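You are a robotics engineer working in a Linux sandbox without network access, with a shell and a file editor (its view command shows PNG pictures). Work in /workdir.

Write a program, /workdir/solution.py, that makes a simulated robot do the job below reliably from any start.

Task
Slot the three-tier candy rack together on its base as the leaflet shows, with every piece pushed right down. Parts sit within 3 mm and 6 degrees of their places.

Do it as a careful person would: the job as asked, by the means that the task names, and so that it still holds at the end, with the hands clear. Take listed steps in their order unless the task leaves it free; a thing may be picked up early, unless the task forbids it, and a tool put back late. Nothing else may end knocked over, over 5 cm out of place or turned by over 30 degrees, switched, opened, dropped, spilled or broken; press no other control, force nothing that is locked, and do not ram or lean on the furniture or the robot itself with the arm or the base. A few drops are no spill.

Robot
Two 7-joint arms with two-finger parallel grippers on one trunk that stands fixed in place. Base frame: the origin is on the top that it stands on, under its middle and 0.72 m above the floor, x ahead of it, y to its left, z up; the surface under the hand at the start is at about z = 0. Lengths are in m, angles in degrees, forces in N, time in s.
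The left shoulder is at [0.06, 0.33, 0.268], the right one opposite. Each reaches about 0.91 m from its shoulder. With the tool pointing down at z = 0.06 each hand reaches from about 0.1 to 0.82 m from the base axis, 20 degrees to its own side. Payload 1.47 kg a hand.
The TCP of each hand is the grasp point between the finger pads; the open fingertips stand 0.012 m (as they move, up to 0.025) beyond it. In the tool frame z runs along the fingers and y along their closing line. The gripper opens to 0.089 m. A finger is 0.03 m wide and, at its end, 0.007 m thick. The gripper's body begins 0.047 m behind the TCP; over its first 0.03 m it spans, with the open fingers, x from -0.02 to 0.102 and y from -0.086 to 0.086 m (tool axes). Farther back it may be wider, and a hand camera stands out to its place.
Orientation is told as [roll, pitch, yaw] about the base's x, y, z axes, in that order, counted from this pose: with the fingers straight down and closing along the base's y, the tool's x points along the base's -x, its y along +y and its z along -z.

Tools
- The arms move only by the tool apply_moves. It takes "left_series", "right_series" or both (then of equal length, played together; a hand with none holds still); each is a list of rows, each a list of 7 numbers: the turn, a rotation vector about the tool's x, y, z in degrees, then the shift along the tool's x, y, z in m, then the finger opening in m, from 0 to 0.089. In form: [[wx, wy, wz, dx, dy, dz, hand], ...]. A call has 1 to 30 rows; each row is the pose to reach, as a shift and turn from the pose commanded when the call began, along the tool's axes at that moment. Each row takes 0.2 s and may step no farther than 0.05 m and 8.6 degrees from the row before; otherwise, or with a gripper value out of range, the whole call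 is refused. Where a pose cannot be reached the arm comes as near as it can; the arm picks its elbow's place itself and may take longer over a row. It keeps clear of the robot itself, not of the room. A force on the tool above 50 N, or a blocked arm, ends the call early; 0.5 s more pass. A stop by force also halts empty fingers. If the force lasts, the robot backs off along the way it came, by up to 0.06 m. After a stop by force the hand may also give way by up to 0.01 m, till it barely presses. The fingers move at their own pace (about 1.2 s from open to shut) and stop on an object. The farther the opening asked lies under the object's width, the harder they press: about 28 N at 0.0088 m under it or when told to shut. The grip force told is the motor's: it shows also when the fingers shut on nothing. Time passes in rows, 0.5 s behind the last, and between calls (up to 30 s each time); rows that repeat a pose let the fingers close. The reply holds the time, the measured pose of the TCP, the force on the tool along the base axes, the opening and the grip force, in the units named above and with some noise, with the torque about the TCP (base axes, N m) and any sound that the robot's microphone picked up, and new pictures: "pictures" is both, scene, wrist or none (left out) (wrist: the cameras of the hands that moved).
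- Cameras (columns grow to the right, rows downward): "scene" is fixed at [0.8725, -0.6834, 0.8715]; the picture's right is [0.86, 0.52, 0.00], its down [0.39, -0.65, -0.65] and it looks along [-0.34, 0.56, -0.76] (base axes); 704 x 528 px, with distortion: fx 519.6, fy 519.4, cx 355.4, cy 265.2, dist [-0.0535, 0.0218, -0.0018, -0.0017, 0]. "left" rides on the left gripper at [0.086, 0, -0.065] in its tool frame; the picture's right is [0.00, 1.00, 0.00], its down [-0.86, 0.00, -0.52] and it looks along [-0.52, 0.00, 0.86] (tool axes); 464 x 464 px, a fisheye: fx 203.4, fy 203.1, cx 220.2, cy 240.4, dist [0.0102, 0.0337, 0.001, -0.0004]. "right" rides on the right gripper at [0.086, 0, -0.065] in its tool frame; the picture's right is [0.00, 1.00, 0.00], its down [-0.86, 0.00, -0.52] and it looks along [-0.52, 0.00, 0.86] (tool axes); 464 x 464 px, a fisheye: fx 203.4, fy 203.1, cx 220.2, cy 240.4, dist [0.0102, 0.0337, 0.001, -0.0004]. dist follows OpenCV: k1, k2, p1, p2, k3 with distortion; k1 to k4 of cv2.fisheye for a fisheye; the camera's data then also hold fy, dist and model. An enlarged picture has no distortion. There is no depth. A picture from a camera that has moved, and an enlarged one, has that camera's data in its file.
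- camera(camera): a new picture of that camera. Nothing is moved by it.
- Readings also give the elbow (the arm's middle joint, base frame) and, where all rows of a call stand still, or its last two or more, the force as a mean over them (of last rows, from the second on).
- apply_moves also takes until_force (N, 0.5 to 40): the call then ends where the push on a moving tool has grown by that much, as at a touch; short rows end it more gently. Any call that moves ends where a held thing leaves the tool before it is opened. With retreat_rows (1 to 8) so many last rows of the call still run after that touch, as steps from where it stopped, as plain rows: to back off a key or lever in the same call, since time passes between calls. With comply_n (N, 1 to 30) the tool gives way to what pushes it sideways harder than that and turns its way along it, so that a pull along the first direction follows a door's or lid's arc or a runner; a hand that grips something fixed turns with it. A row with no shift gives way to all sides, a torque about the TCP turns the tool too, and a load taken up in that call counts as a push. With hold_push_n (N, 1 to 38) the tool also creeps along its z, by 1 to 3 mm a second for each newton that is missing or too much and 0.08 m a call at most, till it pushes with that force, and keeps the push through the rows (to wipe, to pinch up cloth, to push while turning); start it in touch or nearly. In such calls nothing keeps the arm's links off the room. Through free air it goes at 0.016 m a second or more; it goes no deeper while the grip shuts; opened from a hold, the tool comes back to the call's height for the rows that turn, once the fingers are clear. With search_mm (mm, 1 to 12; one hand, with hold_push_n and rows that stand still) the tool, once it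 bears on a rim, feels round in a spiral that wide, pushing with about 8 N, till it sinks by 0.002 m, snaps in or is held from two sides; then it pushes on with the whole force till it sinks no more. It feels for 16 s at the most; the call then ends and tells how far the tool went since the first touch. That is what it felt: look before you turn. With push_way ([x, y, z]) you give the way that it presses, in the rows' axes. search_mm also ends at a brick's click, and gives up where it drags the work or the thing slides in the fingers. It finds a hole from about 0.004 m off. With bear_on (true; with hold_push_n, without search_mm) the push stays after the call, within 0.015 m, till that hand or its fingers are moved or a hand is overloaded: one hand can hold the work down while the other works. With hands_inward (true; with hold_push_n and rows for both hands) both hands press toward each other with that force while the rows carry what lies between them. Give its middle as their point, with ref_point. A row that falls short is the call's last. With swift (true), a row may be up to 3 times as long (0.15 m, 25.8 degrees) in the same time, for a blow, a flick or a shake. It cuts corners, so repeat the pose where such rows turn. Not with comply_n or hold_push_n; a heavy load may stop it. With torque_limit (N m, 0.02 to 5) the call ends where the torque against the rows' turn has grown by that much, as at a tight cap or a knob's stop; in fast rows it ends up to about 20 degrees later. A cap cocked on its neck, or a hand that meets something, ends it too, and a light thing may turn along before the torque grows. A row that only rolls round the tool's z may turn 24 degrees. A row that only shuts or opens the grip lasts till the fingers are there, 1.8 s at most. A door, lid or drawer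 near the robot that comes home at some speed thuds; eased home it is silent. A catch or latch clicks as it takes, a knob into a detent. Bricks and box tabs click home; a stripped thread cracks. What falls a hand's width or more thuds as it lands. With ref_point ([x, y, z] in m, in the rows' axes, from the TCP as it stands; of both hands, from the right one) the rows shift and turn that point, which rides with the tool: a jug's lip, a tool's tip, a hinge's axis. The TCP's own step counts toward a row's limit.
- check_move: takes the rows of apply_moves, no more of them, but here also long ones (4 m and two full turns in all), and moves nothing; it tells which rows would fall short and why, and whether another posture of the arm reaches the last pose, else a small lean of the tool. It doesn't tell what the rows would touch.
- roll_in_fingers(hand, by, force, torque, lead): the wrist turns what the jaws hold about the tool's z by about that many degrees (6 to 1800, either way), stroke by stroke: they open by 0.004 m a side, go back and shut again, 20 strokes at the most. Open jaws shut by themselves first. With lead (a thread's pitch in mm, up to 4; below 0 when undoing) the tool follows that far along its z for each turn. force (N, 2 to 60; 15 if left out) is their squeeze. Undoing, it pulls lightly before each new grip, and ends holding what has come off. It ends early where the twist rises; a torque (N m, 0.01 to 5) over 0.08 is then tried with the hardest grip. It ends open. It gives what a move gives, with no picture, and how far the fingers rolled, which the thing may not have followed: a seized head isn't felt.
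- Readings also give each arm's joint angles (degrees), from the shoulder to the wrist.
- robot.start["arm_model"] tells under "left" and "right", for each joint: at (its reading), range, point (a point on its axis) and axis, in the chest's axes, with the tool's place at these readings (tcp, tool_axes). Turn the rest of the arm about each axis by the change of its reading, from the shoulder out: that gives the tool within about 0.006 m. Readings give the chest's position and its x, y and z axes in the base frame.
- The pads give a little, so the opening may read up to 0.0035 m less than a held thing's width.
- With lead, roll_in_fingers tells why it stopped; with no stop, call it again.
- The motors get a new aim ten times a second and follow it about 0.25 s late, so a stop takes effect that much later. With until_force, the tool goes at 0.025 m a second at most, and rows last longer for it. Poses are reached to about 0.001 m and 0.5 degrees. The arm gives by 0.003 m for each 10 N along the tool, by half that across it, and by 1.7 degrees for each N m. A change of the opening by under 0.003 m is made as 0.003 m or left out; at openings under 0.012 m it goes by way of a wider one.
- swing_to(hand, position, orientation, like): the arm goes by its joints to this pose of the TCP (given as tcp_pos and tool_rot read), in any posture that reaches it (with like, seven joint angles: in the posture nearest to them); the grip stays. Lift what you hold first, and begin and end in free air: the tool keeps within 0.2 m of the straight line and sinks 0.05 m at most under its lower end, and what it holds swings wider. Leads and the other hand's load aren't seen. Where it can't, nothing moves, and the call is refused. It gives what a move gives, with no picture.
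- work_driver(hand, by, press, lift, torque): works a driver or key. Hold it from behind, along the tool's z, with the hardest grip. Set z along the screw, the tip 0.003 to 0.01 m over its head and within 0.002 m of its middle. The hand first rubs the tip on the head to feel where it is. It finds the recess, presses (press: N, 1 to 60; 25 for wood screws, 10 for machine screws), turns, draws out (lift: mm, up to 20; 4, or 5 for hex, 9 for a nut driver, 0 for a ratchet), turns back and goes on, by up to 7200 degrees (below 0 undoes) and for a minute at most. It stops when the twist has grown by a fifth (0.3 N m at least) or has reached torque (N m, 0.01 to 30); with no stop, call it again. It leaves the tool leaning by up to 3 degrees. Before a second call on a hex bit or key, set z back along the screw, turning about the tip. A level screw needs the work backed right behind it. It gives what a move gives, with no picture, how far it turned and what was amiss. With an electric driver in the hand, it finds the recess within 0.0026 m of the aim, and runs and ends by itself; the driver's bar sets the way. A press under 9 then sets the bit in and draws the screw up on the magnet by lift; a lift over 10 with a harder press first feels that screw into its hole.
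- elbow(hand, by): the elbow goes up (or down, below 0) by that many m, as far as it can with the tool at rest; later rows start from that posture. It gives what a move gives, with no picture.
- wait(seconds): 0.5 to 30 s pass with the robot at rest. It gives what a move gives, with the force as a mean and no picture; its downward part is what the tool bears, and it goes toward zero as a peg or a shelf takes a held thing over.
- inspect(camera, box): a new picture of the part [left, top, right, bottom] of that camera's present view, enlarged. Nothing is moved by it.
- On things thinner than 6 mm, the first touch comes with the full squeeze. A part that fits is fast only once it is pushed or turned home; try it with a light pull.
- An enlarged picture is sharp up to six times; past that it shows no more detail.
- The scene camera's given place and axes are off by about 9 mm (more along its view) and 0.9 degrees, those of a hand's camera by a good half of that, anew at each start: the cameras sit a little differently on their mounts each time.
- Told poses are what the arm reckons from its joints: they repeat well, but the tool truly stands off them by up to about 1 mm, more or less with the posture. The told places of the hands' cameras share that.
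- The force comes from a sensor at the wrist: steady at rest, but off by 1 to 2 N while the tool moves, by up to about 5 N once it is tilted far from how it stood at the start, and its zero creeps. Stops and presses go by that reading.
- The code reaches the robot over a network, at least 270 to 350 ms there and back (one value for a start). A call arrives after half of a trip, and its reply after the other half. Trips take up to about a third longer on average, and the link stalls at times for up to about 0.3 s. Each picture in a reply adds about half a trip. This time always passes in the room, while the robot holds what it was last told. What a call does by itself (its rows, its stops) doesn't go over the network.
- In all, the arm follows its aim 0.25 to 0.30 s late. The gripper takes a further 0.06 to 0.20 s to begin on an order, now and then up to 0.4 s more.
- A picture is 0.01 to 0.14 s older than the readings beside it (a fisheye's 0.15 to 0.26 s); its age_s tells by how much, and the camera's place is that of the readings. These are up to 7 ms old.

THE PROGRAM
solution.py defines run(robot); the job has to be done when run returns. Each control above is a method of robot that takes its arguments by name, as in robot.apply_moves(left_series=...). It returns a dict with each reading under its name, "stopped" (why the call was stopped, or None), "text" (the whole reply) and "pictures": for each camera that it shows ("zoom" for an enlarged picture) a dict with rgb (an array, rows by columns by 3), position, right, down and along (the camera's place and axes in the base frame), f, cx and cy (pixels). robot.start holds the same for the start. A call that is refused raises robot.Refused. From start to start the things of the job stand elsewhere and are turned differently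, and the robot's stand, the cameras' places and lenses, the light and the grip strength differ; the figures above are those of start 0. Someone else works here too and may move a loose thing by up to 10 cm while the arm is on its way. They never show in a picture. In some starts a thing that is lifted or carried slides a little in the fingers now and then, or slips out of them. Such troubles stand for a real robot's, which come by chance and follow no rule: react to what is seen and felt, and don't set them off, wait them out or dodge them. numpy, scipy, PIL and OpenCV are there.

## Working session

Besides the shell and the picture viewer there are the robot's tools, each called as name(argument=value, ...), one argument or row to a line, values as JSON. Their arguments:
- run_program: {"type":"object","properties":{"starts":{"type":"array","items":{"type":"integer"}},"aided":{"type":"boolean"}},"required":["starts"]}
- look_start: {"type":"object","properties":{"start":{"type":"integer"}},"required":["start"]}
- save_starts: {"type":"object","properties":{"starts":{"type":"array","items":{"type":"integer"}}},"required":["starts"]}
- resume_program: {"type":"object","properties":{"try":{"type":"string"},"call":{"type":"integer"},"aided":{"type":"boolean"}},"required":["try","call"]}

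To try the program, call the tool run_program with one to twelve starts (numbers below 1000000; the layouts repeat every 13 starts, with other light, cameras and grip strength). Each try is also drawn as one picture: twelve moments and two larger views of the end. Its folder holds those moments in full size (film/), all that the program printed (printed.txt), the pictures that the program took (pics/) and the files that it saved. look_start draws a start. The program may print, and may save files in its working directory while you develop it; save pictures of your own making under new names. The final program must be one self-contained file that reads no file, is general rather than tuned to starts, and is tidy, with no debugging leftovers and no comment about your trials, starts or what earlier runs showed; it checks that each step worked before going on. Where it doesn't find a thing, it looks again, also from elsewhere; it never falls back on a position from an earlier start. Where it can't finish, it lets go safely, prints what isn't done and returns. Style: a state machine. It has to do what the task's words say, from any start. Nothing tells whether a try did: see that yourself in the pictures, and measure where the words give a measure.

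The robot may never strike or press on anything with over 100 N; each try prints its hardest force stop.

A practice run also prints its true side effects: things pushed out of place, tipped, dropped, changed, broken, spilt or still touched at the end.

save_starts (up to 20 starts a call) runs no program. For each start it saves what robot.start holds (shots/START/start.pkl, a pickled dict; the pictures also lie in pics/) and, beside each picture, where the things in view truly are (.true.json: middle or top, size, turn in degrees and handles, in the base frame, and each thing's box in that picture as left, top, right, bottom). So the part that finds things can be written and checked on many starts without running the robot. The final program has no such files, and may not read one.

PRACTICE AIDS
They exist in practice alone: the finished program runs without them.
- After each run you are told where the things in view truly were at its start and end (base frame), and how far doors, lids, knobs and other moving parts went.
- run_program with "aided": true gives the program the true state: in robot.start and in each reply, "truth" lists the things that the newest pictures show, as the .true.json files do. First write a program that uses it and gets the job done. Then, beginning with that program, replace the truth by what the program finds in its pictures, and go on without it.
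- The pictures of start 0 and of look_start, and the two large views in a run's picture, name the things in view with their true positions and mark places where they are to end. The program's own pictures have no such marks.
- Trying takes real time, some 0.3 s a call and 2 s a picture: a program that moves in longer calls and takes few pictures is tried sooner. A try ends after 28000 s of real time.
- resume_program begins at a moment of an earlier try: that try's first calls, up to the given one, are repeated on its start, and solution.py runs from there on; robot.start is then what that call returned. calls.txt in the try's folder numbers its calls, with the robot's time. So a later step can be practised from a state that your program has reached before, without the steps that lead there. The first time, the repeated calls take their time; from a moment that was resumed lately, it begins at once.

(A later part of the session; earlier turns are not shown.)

```bash
cd /workdir/dev && cat p1_model.py
```

```text
"""Slot the three-tier candy rack together on its base.

Every piece is found with the wrist cameras by fitting its outline to the picture, gripped, measured
again in the hand over its place, lowered with a compliant, force-limited push and checked afterwards.

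Jig frame: origin in the middle of the base's top, x towards the rack's front, y to the left, z up.
"""
import collections
import contextlib
import functools
import itertools

import cv2
import numpy as np
from scipy.spatial import cKDTree
from scipy.spatial.transform import Rotation

MM = 1e-3
DEG = np.pi / 180
EX, EY, EZ = np.eye(3)


# ---------------------------------------------------------------- poses

def frame(position=(0, 0, 0), yaw=0.0, pitch=0.0, roll=0.0):
    """A 4 x 4 pose from a position and angles in degrees."""
    pose = np.eye(4)
    pose[:3, :3] = Rotation.from_euler("xyz", [roll, pitch, yaw], degrees=True).as_matrix()
    pose[:3, 3] = position
    return pose


def nudge(six):
    """A pose from a shift in mm and a rotation vector in degrees."""
    pose = np.eye(4)
    pose[:3, :3] = cv2.Rodrigues(np.asarray(six[3:6], float) * DEG)[0]
    pose[:3, 3] = np.asarray(six[:3]) * MM
    return pose


def as_nudge(pose):
    return np.r_[pose[:3, 3] / MM, Rotation.from_matrix(pose[:3, :3]).as_rotvec(degrees=True)]


def inverse(pose):
    back = np.eye(4)
    back[:3, :3] = pose[:3, :3].T
    back[:3, 3] = -pose[:3, :3].T @ pose[:3, 3]
    return back


def carry(pose, points):
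    return np.asarray(points) @ pose[:3, :3].T + pose[:3, 3]


def moved(pose, x=0.0, y=0.0, z=0.0):
    """The pose shifted along the axes of the frame that it is given in."""
    return frame((x, y, z)) @ pose


def at_height(pose, height):
    return moved(pose, z=height - pose[2, 3])


def heading(pose):
    return np.degrees(np.arctan2(pose[1, 0], pose[0, 0]))


def wrap(angle):
    return (angle + 180) % 360 - 180


def unit(vector):
    return np.asarray(vector, float) / np.linalg.norm(vector)


def pointing(position, z_axis, x_hint):
    """The pose with this z axis whose x axis comes nearest to the hint."""
    pose, y_axis = frame(position), unit(np.cross(z_axis, x_hint))
    pose[:3, :3] = np.transpose([np.cross(y_axis, unit(z_axis)), y_axis, unit(z_axis)])
    return pose


def between(a, b, part):
    """The pose that lies this part of the way from a to b, with the origin on the straight line."""
    return a @ nudge(part * as_nudge(inverse(a) @ b))


def advanced(pose, distance):
    """The pose shifted along its own z axis."""
    return moved(pose, *pose[:3, 2] * distance)


def spot(x, y, z, yaw=0.0):
    """A level pose from millimetres."""
    return frame(np.array([x, y, z]) * MM, yaw)


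POINTING_DOWN = frame(pitch=180)
HALF_TURN = frame(yaw=180)
CAMERA_MOUNT = frame((0.086, 0, -0.065), yaw=90, roll=-31.15)


def tool(position, yaw, pitch=0.0):
    """The pose of a tool that points down, in the angles that the robot tells."""
    return frame(position, yaw, pitch) @ POINTING_DOWN


# ---------------------------------------------------------------- solids: lists of (pose, boxes)

def boxes_of(*extents):
    """Boxes as lowest and highest corners, from their ranges in x, y and z in mm."""
    return np.sort(np.array(extents, float), axis=2).transpose(0, 2, 1) * MM


def corners_of(solids):
    picks = np.array(list(itertools.product((0, 1), repeat=3)))
    return np.vstack([carry(pose, boxes[:, picks, [0, 1, 2]].reshape(-1, 3)) for pose, boxes in solids])


def clearance(solids, others):
    """A lower bound of the distance between two lists of solids; negative where they overlap."""
    def unpack(group):
        return (np.vstack([carry(pose, boxes.mean(1)) for pose, boxes in group]),
                np.vstack([(boxes[:, 1] - boxes[:, 0])[:, :, None] / 2 * pose[:3, :3].T for pose, boxes in group]))

    if not others:
        return np.inf
    (middle_a, a), (middle_b, b) = unpack(solids), unpack(others)
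    a, b = np.broadcast_arrays(a[:, None], b[None])
    halves = np.concatenate([a, b], 2)
    axes = np.concatenate([halves, np.cross(a[:, :, :, None], b[:, :, None]).reshape(*a.shape[:2], 9, 3) + 1e-12], 2)
    axes /= np.linalg.norm(axes, axis=3, keepdims=True)
    apart = np.abs(np.einsum("abki,abi->abk", axes, middle_b[None] - middle_a[:, None]))
    return float((apart - np.abs(axes @ halves.swapaxes(2, 3)).sum(3)).max(2).min())


def distances(points, solids):
    """How far each point is from the nearest of the solids."""
    gaps = [np.abs(carry(inverse(pose), points) - boxes.mean(1)[:, None]) - np.diff(boxes, axis=1) / 2 for pose, boxes in solids]
    return np.linalg.norm(np.maximum(np.vstack(gaps), 0), axis=2).min(0)


def fingertip(gap):
    """How far the fingertips stand beyond the TCP at this opening."""
    return 0.0245 - 0.013 * ((gap - 0.017) / 0.072) ** 2


def hand_solids(pose, gap):
    """The camera (first), the gripper's body, the wrist and the fingers."""
    half, tip = gap / 2 / MM, fingertip(gap) / MM
    extents = [((74, 110), (-14, 14), (-101, -66)), ((36, 80), (-6, 6), (-128, -92)),
               ((-23, 29), (-51, 51), (-85, -47)), ((-33, 36), (-51, 51), (-160, -85)),
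               ((-56, -33), (-17, 17), (-122, -81)), ((-40, 40), (-40, 40), (-295, -160))]
    for x, inner, outer, back, front in ((16, half, half + 7.7, tip - 41, tip), (8.5, half, half + 14, tip - 41, tip - 8),
                                         (14, half, half + 18, -50, tip - 41), (6.5, half, half + 33, -60, tip - 49),
                                         (6.5, half, 54 + 0.76 * half, -90, tip - 61)):
        extents += [((-x, x), (sign * inner, sign * outer), (back, front)) for sign in (1, -1)]
    return [(pose, boxes_of(*extents))]


# ---------------------------------------------------------------- shapes (mm)

class Shape:
    """Points along the visible edges of a thing, and boxes that fill it; `flips` leave it looking much the same."""

    def __init__(self, name, *flips):
        self.name, self.flips = name, [np.eye(4), *flips]
        self.rows, self.lines, self.extents, self.slanted = [], [], [], []
        self.printed = np.zeros((0, 3))

    def edge(self, start, end, normal_a, normal_b, dark_side=(0, 0, 0), spacing=3.0):
        """A straight edge between two faces with these normals."""
        start, end = np.array(start, float), np.array(end, float)
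        length = np.linalg.norm(end - start)
        margin = min(1.5, 0.3 * length)
        count = int(round((length - 2 * margin) / spacing)) + 1
        way = (end - start) / length
        self.lines.append((length * MM, start * MM, end * MM))
        for s in np.linspace(margin, length - margin, count) if count > 1 else [length / 2]:
            self.rows.append([(start + s * way) * MM, way, unit(normal_a), unit(normal_b), dark_side])

    def box(self, x, y, z):
        self.extents.append((x, y, z))

    def rim(self, middle, length, width, slot=False):
        """The edges of a level rectangle: the top of a block, or the mouth of a dark slot."""
        for out, along, a, b in ((EX, EY, length, width), (-EX, EY, length, width),
                                 (EY, EX, width, length), (-EY, EX, width, length)):
            self.edge(middle + (out * a - along * b) / 2, middle + (out * a + along * b) / 2, EZ,
                      -out if slot else out, -out * slot, 1.5 if slot else 4.0)

    def block(self, x, y, z):
        self.rim(np.array([np.mean(x), np.mean(y), max(z)]), np.ptp(x), np.ptp(y))
        self.box(x, y, z)

    def plate(self, outline, thickness, spacing=3.0):
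        """An upright board from its outline in x and z, counter-clockwise; None skips a stretch."""
        corners = [None if c is None else np.array([c[0], 0.0, c[1]]) for c in outline]
        half = EY * thickness / 2
        for before, a, b in zip(corners[-1:] + corners, corners, corners[1:] + corners[:1]):
            if a is None or b is None:
                continue
            out = np.cross(EY, unit(b - a))
            if before is not None and np.cross(EY, a - before) @ (b - a) < 0:
                self.edge(a - half, a + half, np.cross(EY, a - before), out, spacing=0.8)
            for sign in (1, -1):
                self.edge(a + sign * half, b + sign * half, sign * EY, out, spacing=spacing)

    def tab(self, x, width, thickness, root, tip, chamfer=(2.0, 3.8)):
        """A tongue with a chamfered end."""
        up = EZ * np.sign(tip - root)
        neck = tip - chamfer[1] * up[2]
        for out, along, a, b in ((EX, EY, width, thickness), (-EX, EY, width, thickness),
                                 (EY, EX, thickness, width), (-EY, EX, thickness, width)):
            slope = out * chamfer[1] + up * chamfer[0]
            low = np.array([x, 0, neck]) + out * a / 2
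            high = np.array([x, 0, tip]) + out * (a / 2 - chamfer[0])
            self.edge(low - along * b / 2, low + along * b / 2, out, slope, spacing=2.0)
            self.edge(high - along * (b / 2 - chamfer[0]), high + along * (b / 2 - chamfer[0]), up, slope, spacing=2.0)
        for sx, sy in itertools.product((1, -1), repeat=2):
            corner = np.array([x + sx * width / 2, sy * thickness / 2, 0])
            self.edge(corner + EZ * root, corner + EZ * neck, sx * EX, sy * EY, spacing=2.0)
        self.box((x - width / 2, x + width / 2), (-thickness / 2, thickness / 2), (root, neck))

    def done(self):
        self.points, self.ways, self.normal_a, self.normal_b, self.dark = np.array(self.rows, float).transpose(1, 0, 2)
        self.rounded = np.sum(self.normal_a * self.normal_b, 1) > 0.95
        self.lines = sorted(self.lines, key=lambda line: -line[0])
        self.lines = [line for line in self.lines[:12] if line[0] > 0.15 * self.lines[0][0]]
        self.middle = (self.points.min(0) + self.points.max(0)) / 2
        self.radius = np.linalg.norm(self.points - self.middle, axis=1).max()
        self.parts = [(np.eye(4), boxes_of(*self.extents))] + self.slanted
        return self

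    def at(self, pose):
        """The solids of this shape at a pose."""
        return [(pose @ part, boxes) for part, boxes in self.parts]


TABLE_Z = -29.0
BOARD_Z = -15.0
BOARD_X = 165.0
SIDE_Y = 100.0
FEET_X = (-50.0, 65.0)
FOOT_DEPTH = 14.0
TIER_X = (62.0, 0.0, -62.0)
TIER_Z = (50.0, 75.0, 100.0)
TAB_HEIGHT = 24.0
SHELF_THICKNESS = 9.0
NOTCH_X = (93.0, 31.0, -31.0, -93.0)
NOTCH_Z = (12.4, 37.4, 62.4, 87.4)
NOTCH_DEPTH = 12.0
LIP_HEIGHT = 75.0
HEADER_HEIGHT = 112.0
LANE_Y = 33.3
DIVIDER_TAB = 8.0
LEAFLET_THICKNESS = 3.0


def jig_shape():
    """The board with its comb, rails, divider holder and fences, on the table."""
    shape = Shape("jig")
    shape.block((-BOARD_X, BOARD_X), (-440, 440), (TABLE_Z, BOARD_Z))
    shape.block((-156, -104), (185, 415), (BOARD_Z, -5))
    for sign in (1, -1):
        shape.block((-147, 147), (-300 + 21 * sign, -300 + 39 * sign), (BOARD_Z, 17))
        shape.block((-78, 150), (300 + 69 * sign, 300 + 81 * sign), (BOARD_Z, -5))
        shape.block((111 * sign, 119 * sign), (-85, 85), (BOARD_Z, -4))
        shape.block((-65, 65), (126 * sign, 134 * sign), (BOARD_Z, -4))
    shape.box((-900, 900), (-900, 900), (TABLE_Z - 500, TABLE_Z))
    return shape.done()


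def base_shape(outline):
    shape = Shape("base")
    (shape.block if outline else shape.box)((-110, 110), (-125, 125), (BOARD_Z, 0))
    for x, y in itertools.product(FEET_X, (-SIDE_Y, SIDE_Y)):
        shape.rim(np.array([x, y, 0]), 30.6, 9.6, slot=True)
    return shape.done()


def shelf_shape(name, lanes):
    shape = Shape(name)
    shape.block((-120, 120), (-27.5, 27.5), (-SHELF_THICKNESS, 0))
    for sign in (1, -1):
        shape.rim(EX * sign * (SIDE_Y + 0.2), 10, 30.6, slot=True)
    for x in lanes:
        shape.rim(EX * x, 6.6, 24.6, slot=True)
    return shape.done()


def side_shape():
    shape = Shape("side")
    outline = [(108, 0), (108, 24.6), (98.3, 24.6), (96.3, 21.1), (96.3, NOTCH_Z[0]), (89.7, NOTCH_Z[0])]
    for x, z, notch in zip(TIER_X, TIER_Z, NOTCH_Z[1:]):
        outline += [(x + 27.7, z - 3.5), (x + 25.7, z), (x + 15, z), None, (x - 15, z), (x - 25.7, z),
                    (x - 27.7, z - 3.5), (x - 27.7, notch), (x - 34.3, notch)]
        shape.box((x - 27.7, x + 27.7), (-4.5, 4.5), (0, z - 1))
        shape.box((x - 34.3, x - 27.7), (-4.5, 4.5), (0, notch))
        shape.tab(x, 30, 9, z, z + TAB_HEIGHT)
    outline += [(-96.3, 108.5), (-98.3, 112), (-108, 112), (-108, 0)]
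    for x in FEET_X:
        outline += [(x - 15, 0), None, (x + 15, 0)]
        shape.tab(x, 30, 9, 0, -FOOT_DEPTH - 0.3)
    shape.plate(outline, 9)
    shape.box((96.3, 108), (-4.5, 4.5), (0, 23))
    shape.box((89.7, 96.3), (-4.5, 4.5), (0, NOTCH_Z[0]))
    shape.box((-108, -96.3), (-4.5, 4.5), (0, 111))
    return shape.done()


def rounded_top(half_length, height, radius):
    arc = [(half_length - radius + radius * np.cos(a), height - radius + radius * np.sin(a))
           for a in np.linspace(0, np.pi / 2, 7)]
    return arc + [(-x, z) for x, z in arc[::-1]]


def panel_shape(name, height):
    shape = Shape(name, frame(height * MM * EZ, roll=180))
    outline = [(120, 0)] + rounded_top(120, height - 0.1, 8.8) + [(-120, 0)]
    for x in (-SIDE_Y, SIDE_Y):
        outline += [(x - 7, 0), (x - 5, 2.3), (x - 5, NOTCH_DEPTH), (x + 5, NOTCH_DEPTH), (x + 5, 2.3), (x + 7, 0)]
    shape.plate(outline, 5.7)
    shape.box((-120, 120), (-2.9, 2.9), (NOTCH_DEPTH, height - 7))
    shape.box((-113, 113), (-2.9, 2.9), (NOTCH_DEPTH, height))
    shape.box((-94, 94), (-2.9, 2.9), (0, NOTCH_DEPTH))
    return shape.done()


def divider_shape():
    shape = Shape("divider", frame(26.3 * MM * EZ, roll=180))
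    shape.plate([(26, 0.3)] + rounded_top(26, 26, 8) + [(-26, 0.3), (-12, 0.3), None, (12, 0.3)], 5.7, spacing=1.5)
    shape.tab(0, 24, 5.7, 0, -DIVIDER_TAB, (1.5, 2.3))
    shape.box((-26, 26), (-2.9, 2.9), (0.3, 20))
    shape.box((-20, 20), (-2.9, 2.9), (0.3, 26))
    return shape.done()


def leaflet_shape():
    """The leaflet's card stand, from the middle of its printed face: a foot slopes back from its lower edge."""
    shape = Shape("leaflet", HALF_TURN, POINTING_DOWN, HALF_TURN @ POINTING_DOWN)
    shape.plate([(210, -152.5), (210, 152.5), (-210, 152.5), (-210, -152.5)], LEAFLET_THICKNESS, spacing=8)
    shape.box((-210, 210), (-LEAFLET_THICKNESS / 2, LEAFLET_THICKNESS / 2), (-152.5, 152.5))
    shape.printed = np.array([*itertools.product(range(-204, 205, 8), [-LEAFLET_THICKNESS / 2], range(-144, 145, 8))]) * MM
    fold, foot = -152.5 * EZ, frame(-152.5 * MM * EZ, roll=29.7)
    back, normal = foot[:3, 1], foot[:3, 2]
    shape.slanted.append((foot, boxes_of(((-209, 209), (3, 192), (-1, 1)))))
    shape.edge(fold + 193 * back - 210 * EX, fold + 193 * back + 210 * EX, normal, -normal, spacing=8)
    for side in (1, -1):
        shape.edge(fold + side * 210 * EX, fold + side * 210 * EX + 193 * back, normal, -normal, spacing=8)
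        shape.edge(fold + side * 126 * EX + 234 * EZ, fold + side * 126 * EX + 184 * back, EX, -EX, spacing=8)
        for z in range(-130, 80, 20):
            shape.box((side * 125, side * 127), (0, np.interp(z, (-143, -61, 72), (0, 150, 0))), (z - 10, z + 10))
    return shape.done()


JIG = jig_shape()
BASE = base_shape(outline=True)
BASE_SLOTS = base_shape(outline=False)
SIDE = side_shape()
SHELF = shelf_shape("two-slot shelf", (-LANE_Y, LANE_Y))
TOP_SHELF = shelf_shape("one-slot shelf", (0,))
LIP = panel_shape("lip", LIP_HEIGHT)
HEADER = panel_shape("header", HEADER_HEIGHT)
DIVIDER = divider_shape()
LEAFLET = leaflet_shape()
```

```bash
cd /workdir/dev && cat p3_arm.py p4_kit.py
```

```text
# ---------------------------------------------------------------- cameras and arms

class Trouble(Exception):
    """Something that the present step cannot put right."""


def enlarge(robot, camera, view, points, widest=1.0):
    """A new, enlarged picture round some points, from the camera that took `view` and has not moved since."""
    pixels = view.pixels_of(points)
    size = np.array(view.image.shape[1::-1])
    half = size / 2 * np.clip(((np.ptp(pixels, axis=0) + 12) / size).max(), 1 / 6, widest)
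    middle = np.clip((pixels.min(0) + pixels.max(0)) / 2, half, size - half)
    reply = robot.inspect(camera=camera, box=[int(v) for v in (*middle - half, *middle + half)])
    close = View(reply["pictures"]["zoom"])
    turn = inverse(view.told) @ close.told
    turn[:3, 3] = 0
    close.pose, close.hiders = view.pose @ turn, list(view.hiders)
    return close


class Kinematics:
    """One arm's chain, to choose postures with the elbow up and the joints well inside their ranges.

    `rest` is the frame at its shoulder along whose x it parks; `body` holds its own column and the other, parked arm.
    """

    FREE_JOINTS = [0, 1, 3, 4, 5, 6]
    LOWEST, HIGHEST = (-165, -50, -1, 30, -150, -80, -165), (165, 100, 1, 177, 150, 170, 165)
    FOREARM = boxes_of(((-60, 60), (-50, 50), (-50, 340)))
    COLUMN = boxes_of(((-50, 50), (-50, 50), (-270, 0)))
    PARKED = boxes_of(((-110, 70), (-70, 70), (-270, 350)), ((0, 450), (-70, 70), (230, 450)), ((280, 450), (-90, 90), (40, 450)))

    def __init__(self, start, hand, origin):
        model = start["arm_model"][hand]
        chest = np.eye(4)
        chest[:3, :3], chest[:3, 3] = np.transpose(start["chest axes"]), start["chest position"]
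        chest = inverse(origin) @ chest
        self.ahead = heading(chest)
        self.zero = np.array(model["at"], float)
        self.points = carry(chest, model["point"])
        self.axes = np.array([unit(chest[:3, :3] @ axis) for axis in model["axis"]])
        self.tip = frame(carry(chest, model["tcp"]))
        self.tip[:3, :3] = Rotation.from_matrix(chest[:3, :3] @ np.transpose(model["tool_axes"])).as_matrix()
        self.shoulder = self.points[0]
        self.sense = np.sign(self.axes[0, 2])
        rests = {side: frame(carry(chest, start["arm_model"][side]["point"][0]), self.ahead + turn)
                 for side, turn in (("left", 35), ("right", -35))}
        self.rest = rests.pop(hand)
        self.body = [(self.rest, self.COLUMN), (*rests.values(), self.PARKED)]

    def forward(self, joints):
        pose, points, axes = np.eye(4), [], []
        for point, axis, angle in zip(self.points, self.axes, joints - self.zero):
            points.append(carry(pose, point))
            axes.append(pose[:3, :3] @ axis)
            turn = nudge([0, 0, 0, *axis * angle])
            turn[:3, 3] = point - turn[:3, :3] @ point
            pose = pose @ turn
        return pose @ self.tip, np.array(points), np.array(axes)

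    def bearing(self, position):
        return np.degrees(np.arctan2(*(position - self.shoulder)[1::-1]))

    def solve(self, target, near=None):
        """Joint angles for a tool pose, continuing from `near` if given; None if it is out of reach."""
        bearing = self.bearing(target[:3, 3])
        first, last = self.sense * wrap(bearing - self.ahead), self.sense * wrap(bearing - heading(target))
        joints = np.array([first, 10, 0, 110, 0, 60, last] if near is None else near, float)
        for _ in range(40):
            pose, points, axes = self.forward(joints)
            turn = Rotation.from_matrix(target[:3, :3] @ pose[:3, :3].T).as_rotvec()
            miss = np.r_[target[:3, 3] - pose[:3, 3], 0.3 * turn]
            if np.linalg.norm(miss) < 1e-4:
                return joints if near is not None else wrap(joints)
            slopes = np.vstack([np.cross(axes, pose[:3, 3] - points).T, 0.3 * axes.T])[:, self.FREE_JOINTS]
            step = np.linalg.solve(slopes.T @ slopes + 1e-5 * np.eye(6), slopes.T @ miss)
            joints[self.FREE_JOINTS] += np.degrees(step * min(1, 0.4 / np.abs(step).max()))
        return None

    def strain(self, poses, obstacles=()):
        """How awkward a run of tool poses is; infinite where the arm cannot follow it or meets something."""
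        joints, worst = None, 0.0
        for pose in poses:
            joints = self.solve(pose, joints)
            if joints is None or np.any(joints != np.clip(joints, self.LOWEST, self.HIGHEST)):
                return np.inf
            _, points, axes = self.forward(joints)
            backwards = axes[4] * np.sign(axes[4] @ (points[3] - points[5]))
            forearm = [(pointing(points[5], backwards, axes[5]), self.FOREARM)]
            if clearance(forearm, obstacles) < 0.005 or clearance(forearm + hand_solids(pose, 0.03), self.body) < 0.02:
                return np.inf
            excess = np.array([abs(joints[6]) - 135, joints[3] - 170, 55 - joints[3]])
            worst = max(worst, np.sum(np.maximum(excess / 10, 0) ** 2))
        return worst


class Arm:
    """One arm: its readings, the pose last commanded (`aim`), its camera's mount and what it holds.

    Poses are given in the jig's frame; `origin` is where this arm reckons that frame to be. `exit` is the
    pose through which the hand has to leave the place where it is before it may go straight up.
    """

    def __init__(self, robot, hand):
        self.robot, self.hand = robot, hand
        self.origin, self.mount = np.eye(4), CAMERA_MOUNT
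        self.chain = Kinematics(robot.start, hand, self.origin)
        self.read(robot.start)
        self.aim, self.opening = self.pose, min(self.gap, 0.089)
        self.calibrated = self.parked = False
        self.exit = self.shape = self.grip = None
        self.slip = np.zeros(6)

    def rebase(self, jig):
        """Go on in the frame that has this pose in the present one."""
        self.origin = self.origin @ jig
        self.aim, self.pose = inverse(jig) @ self.aim, inverse(jig) @ self.pose
        self.exit = None if self.exit is None else inverse(jig) @ self.exit
        self.chain = Kinematics(self.robot.start, self.hand, self.origin)

    def read(self, reply):
        roll, pitch, yaw = reply[self.hand + "_tool_rot"]
        self.pose = inverse(self.origin) @ frame(reply[self.hand + "_tcp_pos"], yaw, pitch, roll) @ POINTING_DOWN
        self.force = reply[self.hand + "_force"] @ self.origin[:3, :3]
        self.gap, self.squeeze = reply[self.hand + "_finger_gap"], reply[self.hand + "_gripper_force"]
        self.stopped = reply.get("stopped")
        self.reply = reply

    def pinches(self):
        return self.gap > 0.8 * MM and self.squeeze > 8

    def feels(self, grip):
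        return self.pinches() and -4.2 * MM < self.gap - grip.width < 3 * MM

    def check_load(self):
        if self.grip and not self.feels(self.grip):
            raise Trouble("it slipped out of the fingers")

    def set_fingers(self, opening):
        self.opening = opening
        for _ in range(2):
            self.read(self.robot.apply_moves(**{self.hand + "_series": [[0.0] * 6 + [float(opening)]]}, pictures="none"))
            if not self.stopped:
                break
            self.aim = self.pose

    def take(self, shape, grip, pose):
        """Shut the fingers on a piece that has this pose; tells whether they hold it."""
        self.set_fingers(max(0.0, grip.width - 0.015))
        if self.feels(grip):
            self.shape, self.grip = shape, grip
            self.slip = as_nudge(inverse(self.pose) @ pose @ grip.pose) * [1, 0, 1, 0, 1, 0]
        return self.grip is not None

    def let_go(self, margin):
        opening, self.grip = min(self.grip.width + 2 * margin, self.grip.opening), None
        self.set_fingers(opening)
        self.aim = self.pose

    @property
    def hold(self):
        """The held piece's pose in the tool's frame."""
        return nudge(self.slip) @ inverse(self.grip.pose)

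    def move(self, *legs, opening=None, look=False, **guards):
        """Go through legs of (pose, metres a row). With `look`, come to rest and return the camera's view."""
        self.parked = False
        self.opening = self.opening if opening is None else opening
        poses = [self.aim]
        for pose, step in legs:
            start, change = poses[-1], as_nudge(inverse(poses[-1]) @ pose)
            count = int(np.ceil(max(np.linalg.norm(change[:3]) * MM / step, np.linalg.norm(change[3:]) / 8, 0.01)))
            poses += [between(start, pose, (k + 1) / count) for k in range(count)]
        poses = poses[1:] + poses[-1:] * (2 * look if legs else 1)
        while poses:
            part, poses = poses[:30], poses[30:]
            changes = [as_nudge(inverse(self.aim) @ pose) for pose in part]
            rows = [[*map(float, c[3:]), *map(float, c[:3] * MM), float(self.opening)] for c in changes]
            resting = look and not poses
            self.read(self.robot.apply_moves(**{self.hand + "_series": rows}, **guards,
                                             pictures="wrist" if resting else "none"))
            miss = np.abs(as_nudge(inverse(part[-1]) @ self.pose) * [1, 1, 1, 2, 2, 2]).max()
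            self.aim = self.pose if self.stopped or "comply_n" in guards or miss > (2 if resting else 6) else part[-1]
            self.check_load()
            if (self.stopped or miss > 12) and not guards:
                raise Trouble(f"the {self.hand} arm cannot follow its path")
            if self.stopped:
                return self.move(look=True) if look else None
        return self.view(self.reply["pictures"][self.hand]) if look else None

    def swing(self, pose):
        """Go to a pose by the joints, into a posture with the elbow up; failing that, in a straight line."""
        joints = self.chain.solve(pose)
        if joints is None:
            raise Trouble(f"a pose is out of the {self.hand} arm's reach")
        told = self.origin @ pose @ POINTING_DOWN
        angles = Rotation.from_matrix(told[:3, :3]).as_euler("xyz", degrees=True)
        self.parked = False
        try:
            self.read(self.robot.swing_to(hand=self.hand, position=told[:3, 3].tolist(),
                                          orientation=angles.tolist(), like=joints.tolist()))
        except self.robot.Refused:
            self.move((pose, 0.03))
        self.aim = self.pose if self.stopped else pose
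        self.check_load()
        if self.stopped:
            raise Trouble(f"the {self.hand} arm met something on its way")

    def within_reach(self, pose):
        """The pose, drawn towards the shoulder as far as the arm needs."""
        inward = unit((self.chain.shoulder - pose[:3, 3]) * [1, 1, 0])
        for distance in np.arange(0, 0.2, 0.01):
            candidate = moved(pose, *inward * distance)
            joints = self.chain.solve(candidate)
            if joints is not None and joints[3] > 38:
                return candidate
        return pose

    def view(self, picture):
        """The hand camera's picture, placed by the tool's pose and the calibrated mount."""
        view = View(picture)
        view.tool = inverse(self.origin) @ view.told @ inverse(CAMERA_MOUNT)
        view.tool[:3, 3] = self.pose[:3, 3]
        view.pose = view.tool @ self.mount
        view.hiders = [(pose, boxes[1:]) for pose, boxes in hand_solids(view.tool, self.gap)]
        return view

    def solids(self, pose):
        """The hand and what it holds, with the tool at this pose."""
        return hand_solids(pose, self.gap) + (self.shape.at(pose @ self.hold) if self.grip else [])

    def lookout(self, eye, target):
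        """The tool's pose that puts the camera at `eye` with `target` in plain sight beside the fingers, if any."""
        outward = frame(yaw=self.chain.bearing(eye))[:3, 0]
        for inward, turn in itertools.product((0, 0.04, -0.04, 0.08, -0.08, 0.12, -0.12), (0, 30, -30)):
            place = eye - inward * outward
            pose = pointing(place, target - place, outward) @ frame(yaw=turn) @ frame(pitch=8) @ frame(-CAMERA_MOUNT[:3, 3])
            if self.chain.strain([pose]) < 5:
                return pose
        return None


# ---------------------------------------------------------------- the kit and how it is gripped (mm)

TOLERANCE = (2.5, 2.5, 2.5, 4.5, 4.5, 4.5)


def tightness(gap):
    """The cost of passing something at this distance."""
    return np.inf if gap < 0.2 * MM else 3 * max(0.0, 1 - gap / (3 * MM))


class Grip:
    """A way to hold a piece; `pose` is the tool's and `ways` are the directions to come in by, in the piece's frame.

    A final grip can set the piece into the rack. A flush one ends at the far face of a piece that lies flat.
    """

    def __init__(self, pose, ways, width, margin, cost, final, flush):
        self.pose, self.ways, self.cost, self.final, self.flush = pose, ways, cost, final, flush
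        self.width, self.opening = width * MM, (width + 2 * margin) * MM


def grips(width, closing, places, cost=0.0, tilts=(0,), margin=8.0, final=False, flush=False):
    """Grips with the camera to either side; a place is where the fingertips come and the way they point."""
    made = []
    for (tips, along), tilt, side in itertools.product(places, sorted({*tilts, *-np.array(tilts)}), (1, -1)):
        way = nudge([0, 0, 0, *closing * tilt])[:3, :3] @ along
        pose = pointing((np.array(tips) - along * 14 * abs(np.sin(tilt * DEG))) * MM, way, np.cross(side * closing, way))
        made.append(Grip(advanced(pose, -fingertip(width * MM)), [along, way][:1 + (tilt != 0)], width, margin,
                         cost + abs(tilt) / 10 + abs(tips[0]) / 40, final, flush))
    return made


def edge_grips(width, closing, thickness, places, cost=0.0, margin=7.0):
    """Grips across an upright board's edges, from either face."""
    return grips(width, closing, [((x, side * (thickness / 2 - 0.5), z), side * EY) for x, z in places for side in (1, -1)],
                 cost, tilts=(0, 22), margin=margin, flush=True)


def side_grips():
    tiers = list(zip(TIER_X, TIER_Z))
    return (grips(9, EY, [((x, 0, z - 14), -EZ) for x, z in tiers], tilts=(0, 20), final=True)
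            + grips(9, EY, [((8, 0, 22), EZ), ((-86, 0, 50), EX), ((88, 0, 20), -EX)], tilts=(0, 20, 40))
            + edge_grips(30, EX, 9, [(x, z + 17.5) for x, z in tiers], margin=4)
            + edge_grips(30, EX, 9, [(x, -17.5) for x in FEET_X], cost=2))


def shelf_grips():
    def across(depth, **options):
        return grips(55, EY, [((x, 0, -depth), -EZ) for x in (0, -45, 45, -80, 80)], tilts=(0, 10, 20), final=True, **options)

    faces = [((x, side * 8, -4.5), -side * EY) for x in (-60, 0, 60) for side in (1, -1)]
    faces += [((side * 100, 0, -4.5), -side * EX) for side in (1, -1)]
    return (across(16) + across(8.5, cost=1, flush=True) + across(8.5, cost=2, flush=True, margin=3)
            + grips(SHELF_THICKNESS, EZ, faces, tilts=(0, 30)))


def panel_grips(height, depth):
    faces = [((x, 0, 22), EZ) for x in (-60, 0, 60)]
    faces += [((side * 98, 0, z), -side * EX) for side in (1, -1) for z in (height - 25, 26)]
    across = edge_grips(height, EZ, 6, [(x, height / 2) for x in range(-75, 76, 25)]) if height < 80 else []
    return (grips(6, EY, [((x, 0, height - depth), -EZ) for x in (0, -45, 45)], tilts=(0, 20), final=True)
            + grips(6, EY, faces, tilts=(0, 20, 40)) + across
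            + edge_grips(15, EX, 6, [(-112.5, -5.5), (112.5, -5.5)], cost=3, margin=1.2))


def divider_grips():
    made = grips(6, EY, [((x, 0, 6), -EZ) for x in (0, -10, 10)], tilts=(0, 15, 30, 45), final=True)
    made += grips(6, EY, [((0, 0, 3), EZ), ((-13, 0, 12), EX), ((13, 0, 12), -EX)], tilts=(0, 30))
    for margin, cost in ((7, 0), (2.5, 1)):
        made += edge_grips(52, EX, 6, [(0, 9)], cost, margin) + edge_grips(52, EX, 6, [(0, -2), (0, 20)], cost + 1, margin)
        made += edge_grips(26, EZ, 6, [(-29.5, 13), (29.5, 13)], cost + 2, margin)
        made += edge_grips(34, EZ, 6, [(x, 9) for x in (0, -10, 10)], cost, margin)
    return made


def leaflet_grips():
    places = [((x, 0, 130), -EZ) for x in (0, -80, 80, -160, 160)]
    places += [((side * 188, 0, z), -side * EX) for side in (1, -1) for z in (0, 60, 120)]
    return grips(LEAFLET_THICKNESS, EY, places, tilts=(0, 20, 40), margin=10, final=True)


class Kind:
    """Where the jig keeps one kind of piece, how it can be gripped and how deep it goes into its slots."""

    def __init__(self, stock, ways, entry, reversible=True):
        self.stock, self.grips, self.entry, self.reversible = stock, ways, entry * MM, reversible

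    @functools.cache
    def partners(self, grip):
        """The final grips with which the other hand can take over a piece held with this one, and at what cost."""
        giver = [solid for back, gap in ((0, grip.width), (0, grip.opening), (0.03, grip.opening))
                 for solid in hand_solids(advanced(grip.pose, -back), gap)]
        gaps = {other: min(clearance(hand_solids(advanced(other.pose, -back), other.opening), giver) for back in (0, 0.025))
                for other in self.grips if other.final and not other.flush}
        return {other: other.cost + tightness(gap / 5) for other, gap in gaps.items() if gap > 3.5 * MM}


class Piece:
    """A piece of the rack: where it belongs and where it was last seen, both in the jig's frame.

    `passes` tells of an edge that it has to pass closely on its way down: that edge's height, and how far
    the piece is held towards the front above and below it.
    """

    def __init__(self, name, kind, shape, goal, passes=None):
        self.name, self.kind, self.shape, self.goal = name, kind, shape, goal
        self.passes = None if passes is None else np.array(passes) * MM
        self.pose = None
        self.done = self.loose = self.lost = False
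        self.spurned = collections.Counter()

    def solids(self):
        return self.shape.at(self.pose)

    def middle(self):
        return carry(self.pose, self.shape.middle)

    def found_at(self, pose):
        """Note where a lost piece has turned up; a shelf is the same either side up."""
        if self.shape in (SHELF, TOP_SHELF) and pose[2, 2] < 0:
            pose = pose @ frame((0, 0, -SHELF_THICKNESS * MM), roll=180)
        self.pose, self.lost, self.loose = pose, False, True

    def goals(self):
        return (self.goal, self.goal @ HALF_TURN)[:1 + self.kind.reversible]

    def settle(self):
        """Tick the piece off if it has just been seen in its place; tells whether that is so."""
        def error(goal):
            middle = frame(self.shape.middle)
            return np.abs(as_nudge(inverse(goal @ middle) @ self.pose @ middle) / TOLERANCE).max()

        goal = min(self.goals(), key=error)
        was_done, self.done = self.done, not self.lost and error(goal) < 1
        self.loose = not self.done and (self.loose or was_done)
        if self.done:
            self.pose = self.goal = goal
        return self.done


def kit():
    """The pieces in the leaflet's order."""
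    sides = Kind([spot(x, -300, -1, -90) for x in (-130, -78)], side_grips(), FOOT_DEPTH, reversible=False)
    shelves = Kind([spot(x, 300, 4, 90) for x in (-49, 36, 121)], shelf_grips(), TAB_HEIGHT)
    lips = Kind([spot(x, -300, BOARD_Z, 90) for x in (130, 78, 26)], panel_grips(LIP_HEIGHT, 13), NOTCH_DEPTH)
    header = Kind([spot(-26, -300, BOARD_Z, 90)], panel_grips(HEADER_HEIGHT, 28), NOTCH_DEPTH)
    dividers = Kind([spot(-130, 208 + 46 * k, -5) for k in range(5)], divider_grips(), DIVIDER_TAB)
    tops = [z + SHELF_THICKNESS for z in TIER_Z]
    panels = [spot(x, 0, z - NOTCH_DEPTH, 90) for x, z in zip(NOTCH_X, NOTCH_Z)]
    backs = [z - NOTCH_DEPTH + height for z, height in zip(NOTCH_Z[1:], (LIP_HEIGHT, LIP_HEIGHT, HEADER_HEIGHT))]
    lanes = [(0, -LANE_Y), (0, LANE_Y), (1, -LANE_Y), (1, LANE_Y), (2, 0)]
    pieces = [Piece(name, sides, SIDE, spot(0, y, 0)) for name, y in (("left side", SIDE_Y), ("right side", -SIDE_Y))]
    pieces += [Piece(f"shelf {k + 1}", shelves, shape, spot(TIER_X[k], 0, tops[k], 90))
               for k, shape in enumerate((SHELF, SHELF, TOP_SHELF))]
    pieces += [Piece(f"lip {k + 1}", lips, LIP, panels[k], (tops[k], 2, -1)) for k in range(3)]
    pieces += [Piece("header", header, HEADER, panels[3], (tops[2], -2, 1))]
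    pieces += [Piece(f"divider {k + 1}", dividers, DIVIDER, spot(TIER_X[tier], y, tops[tier]), (backs[tier], 3, 0))
               for k, (tier, y) in enumerate(lanes)]
    for kind in (sides, shelves, lips, header, dividers):
        for piece, pose in zip([p for p in pieces if p.kind is kind], kind.stock):
            piece.pose = pose
    return pieces
```

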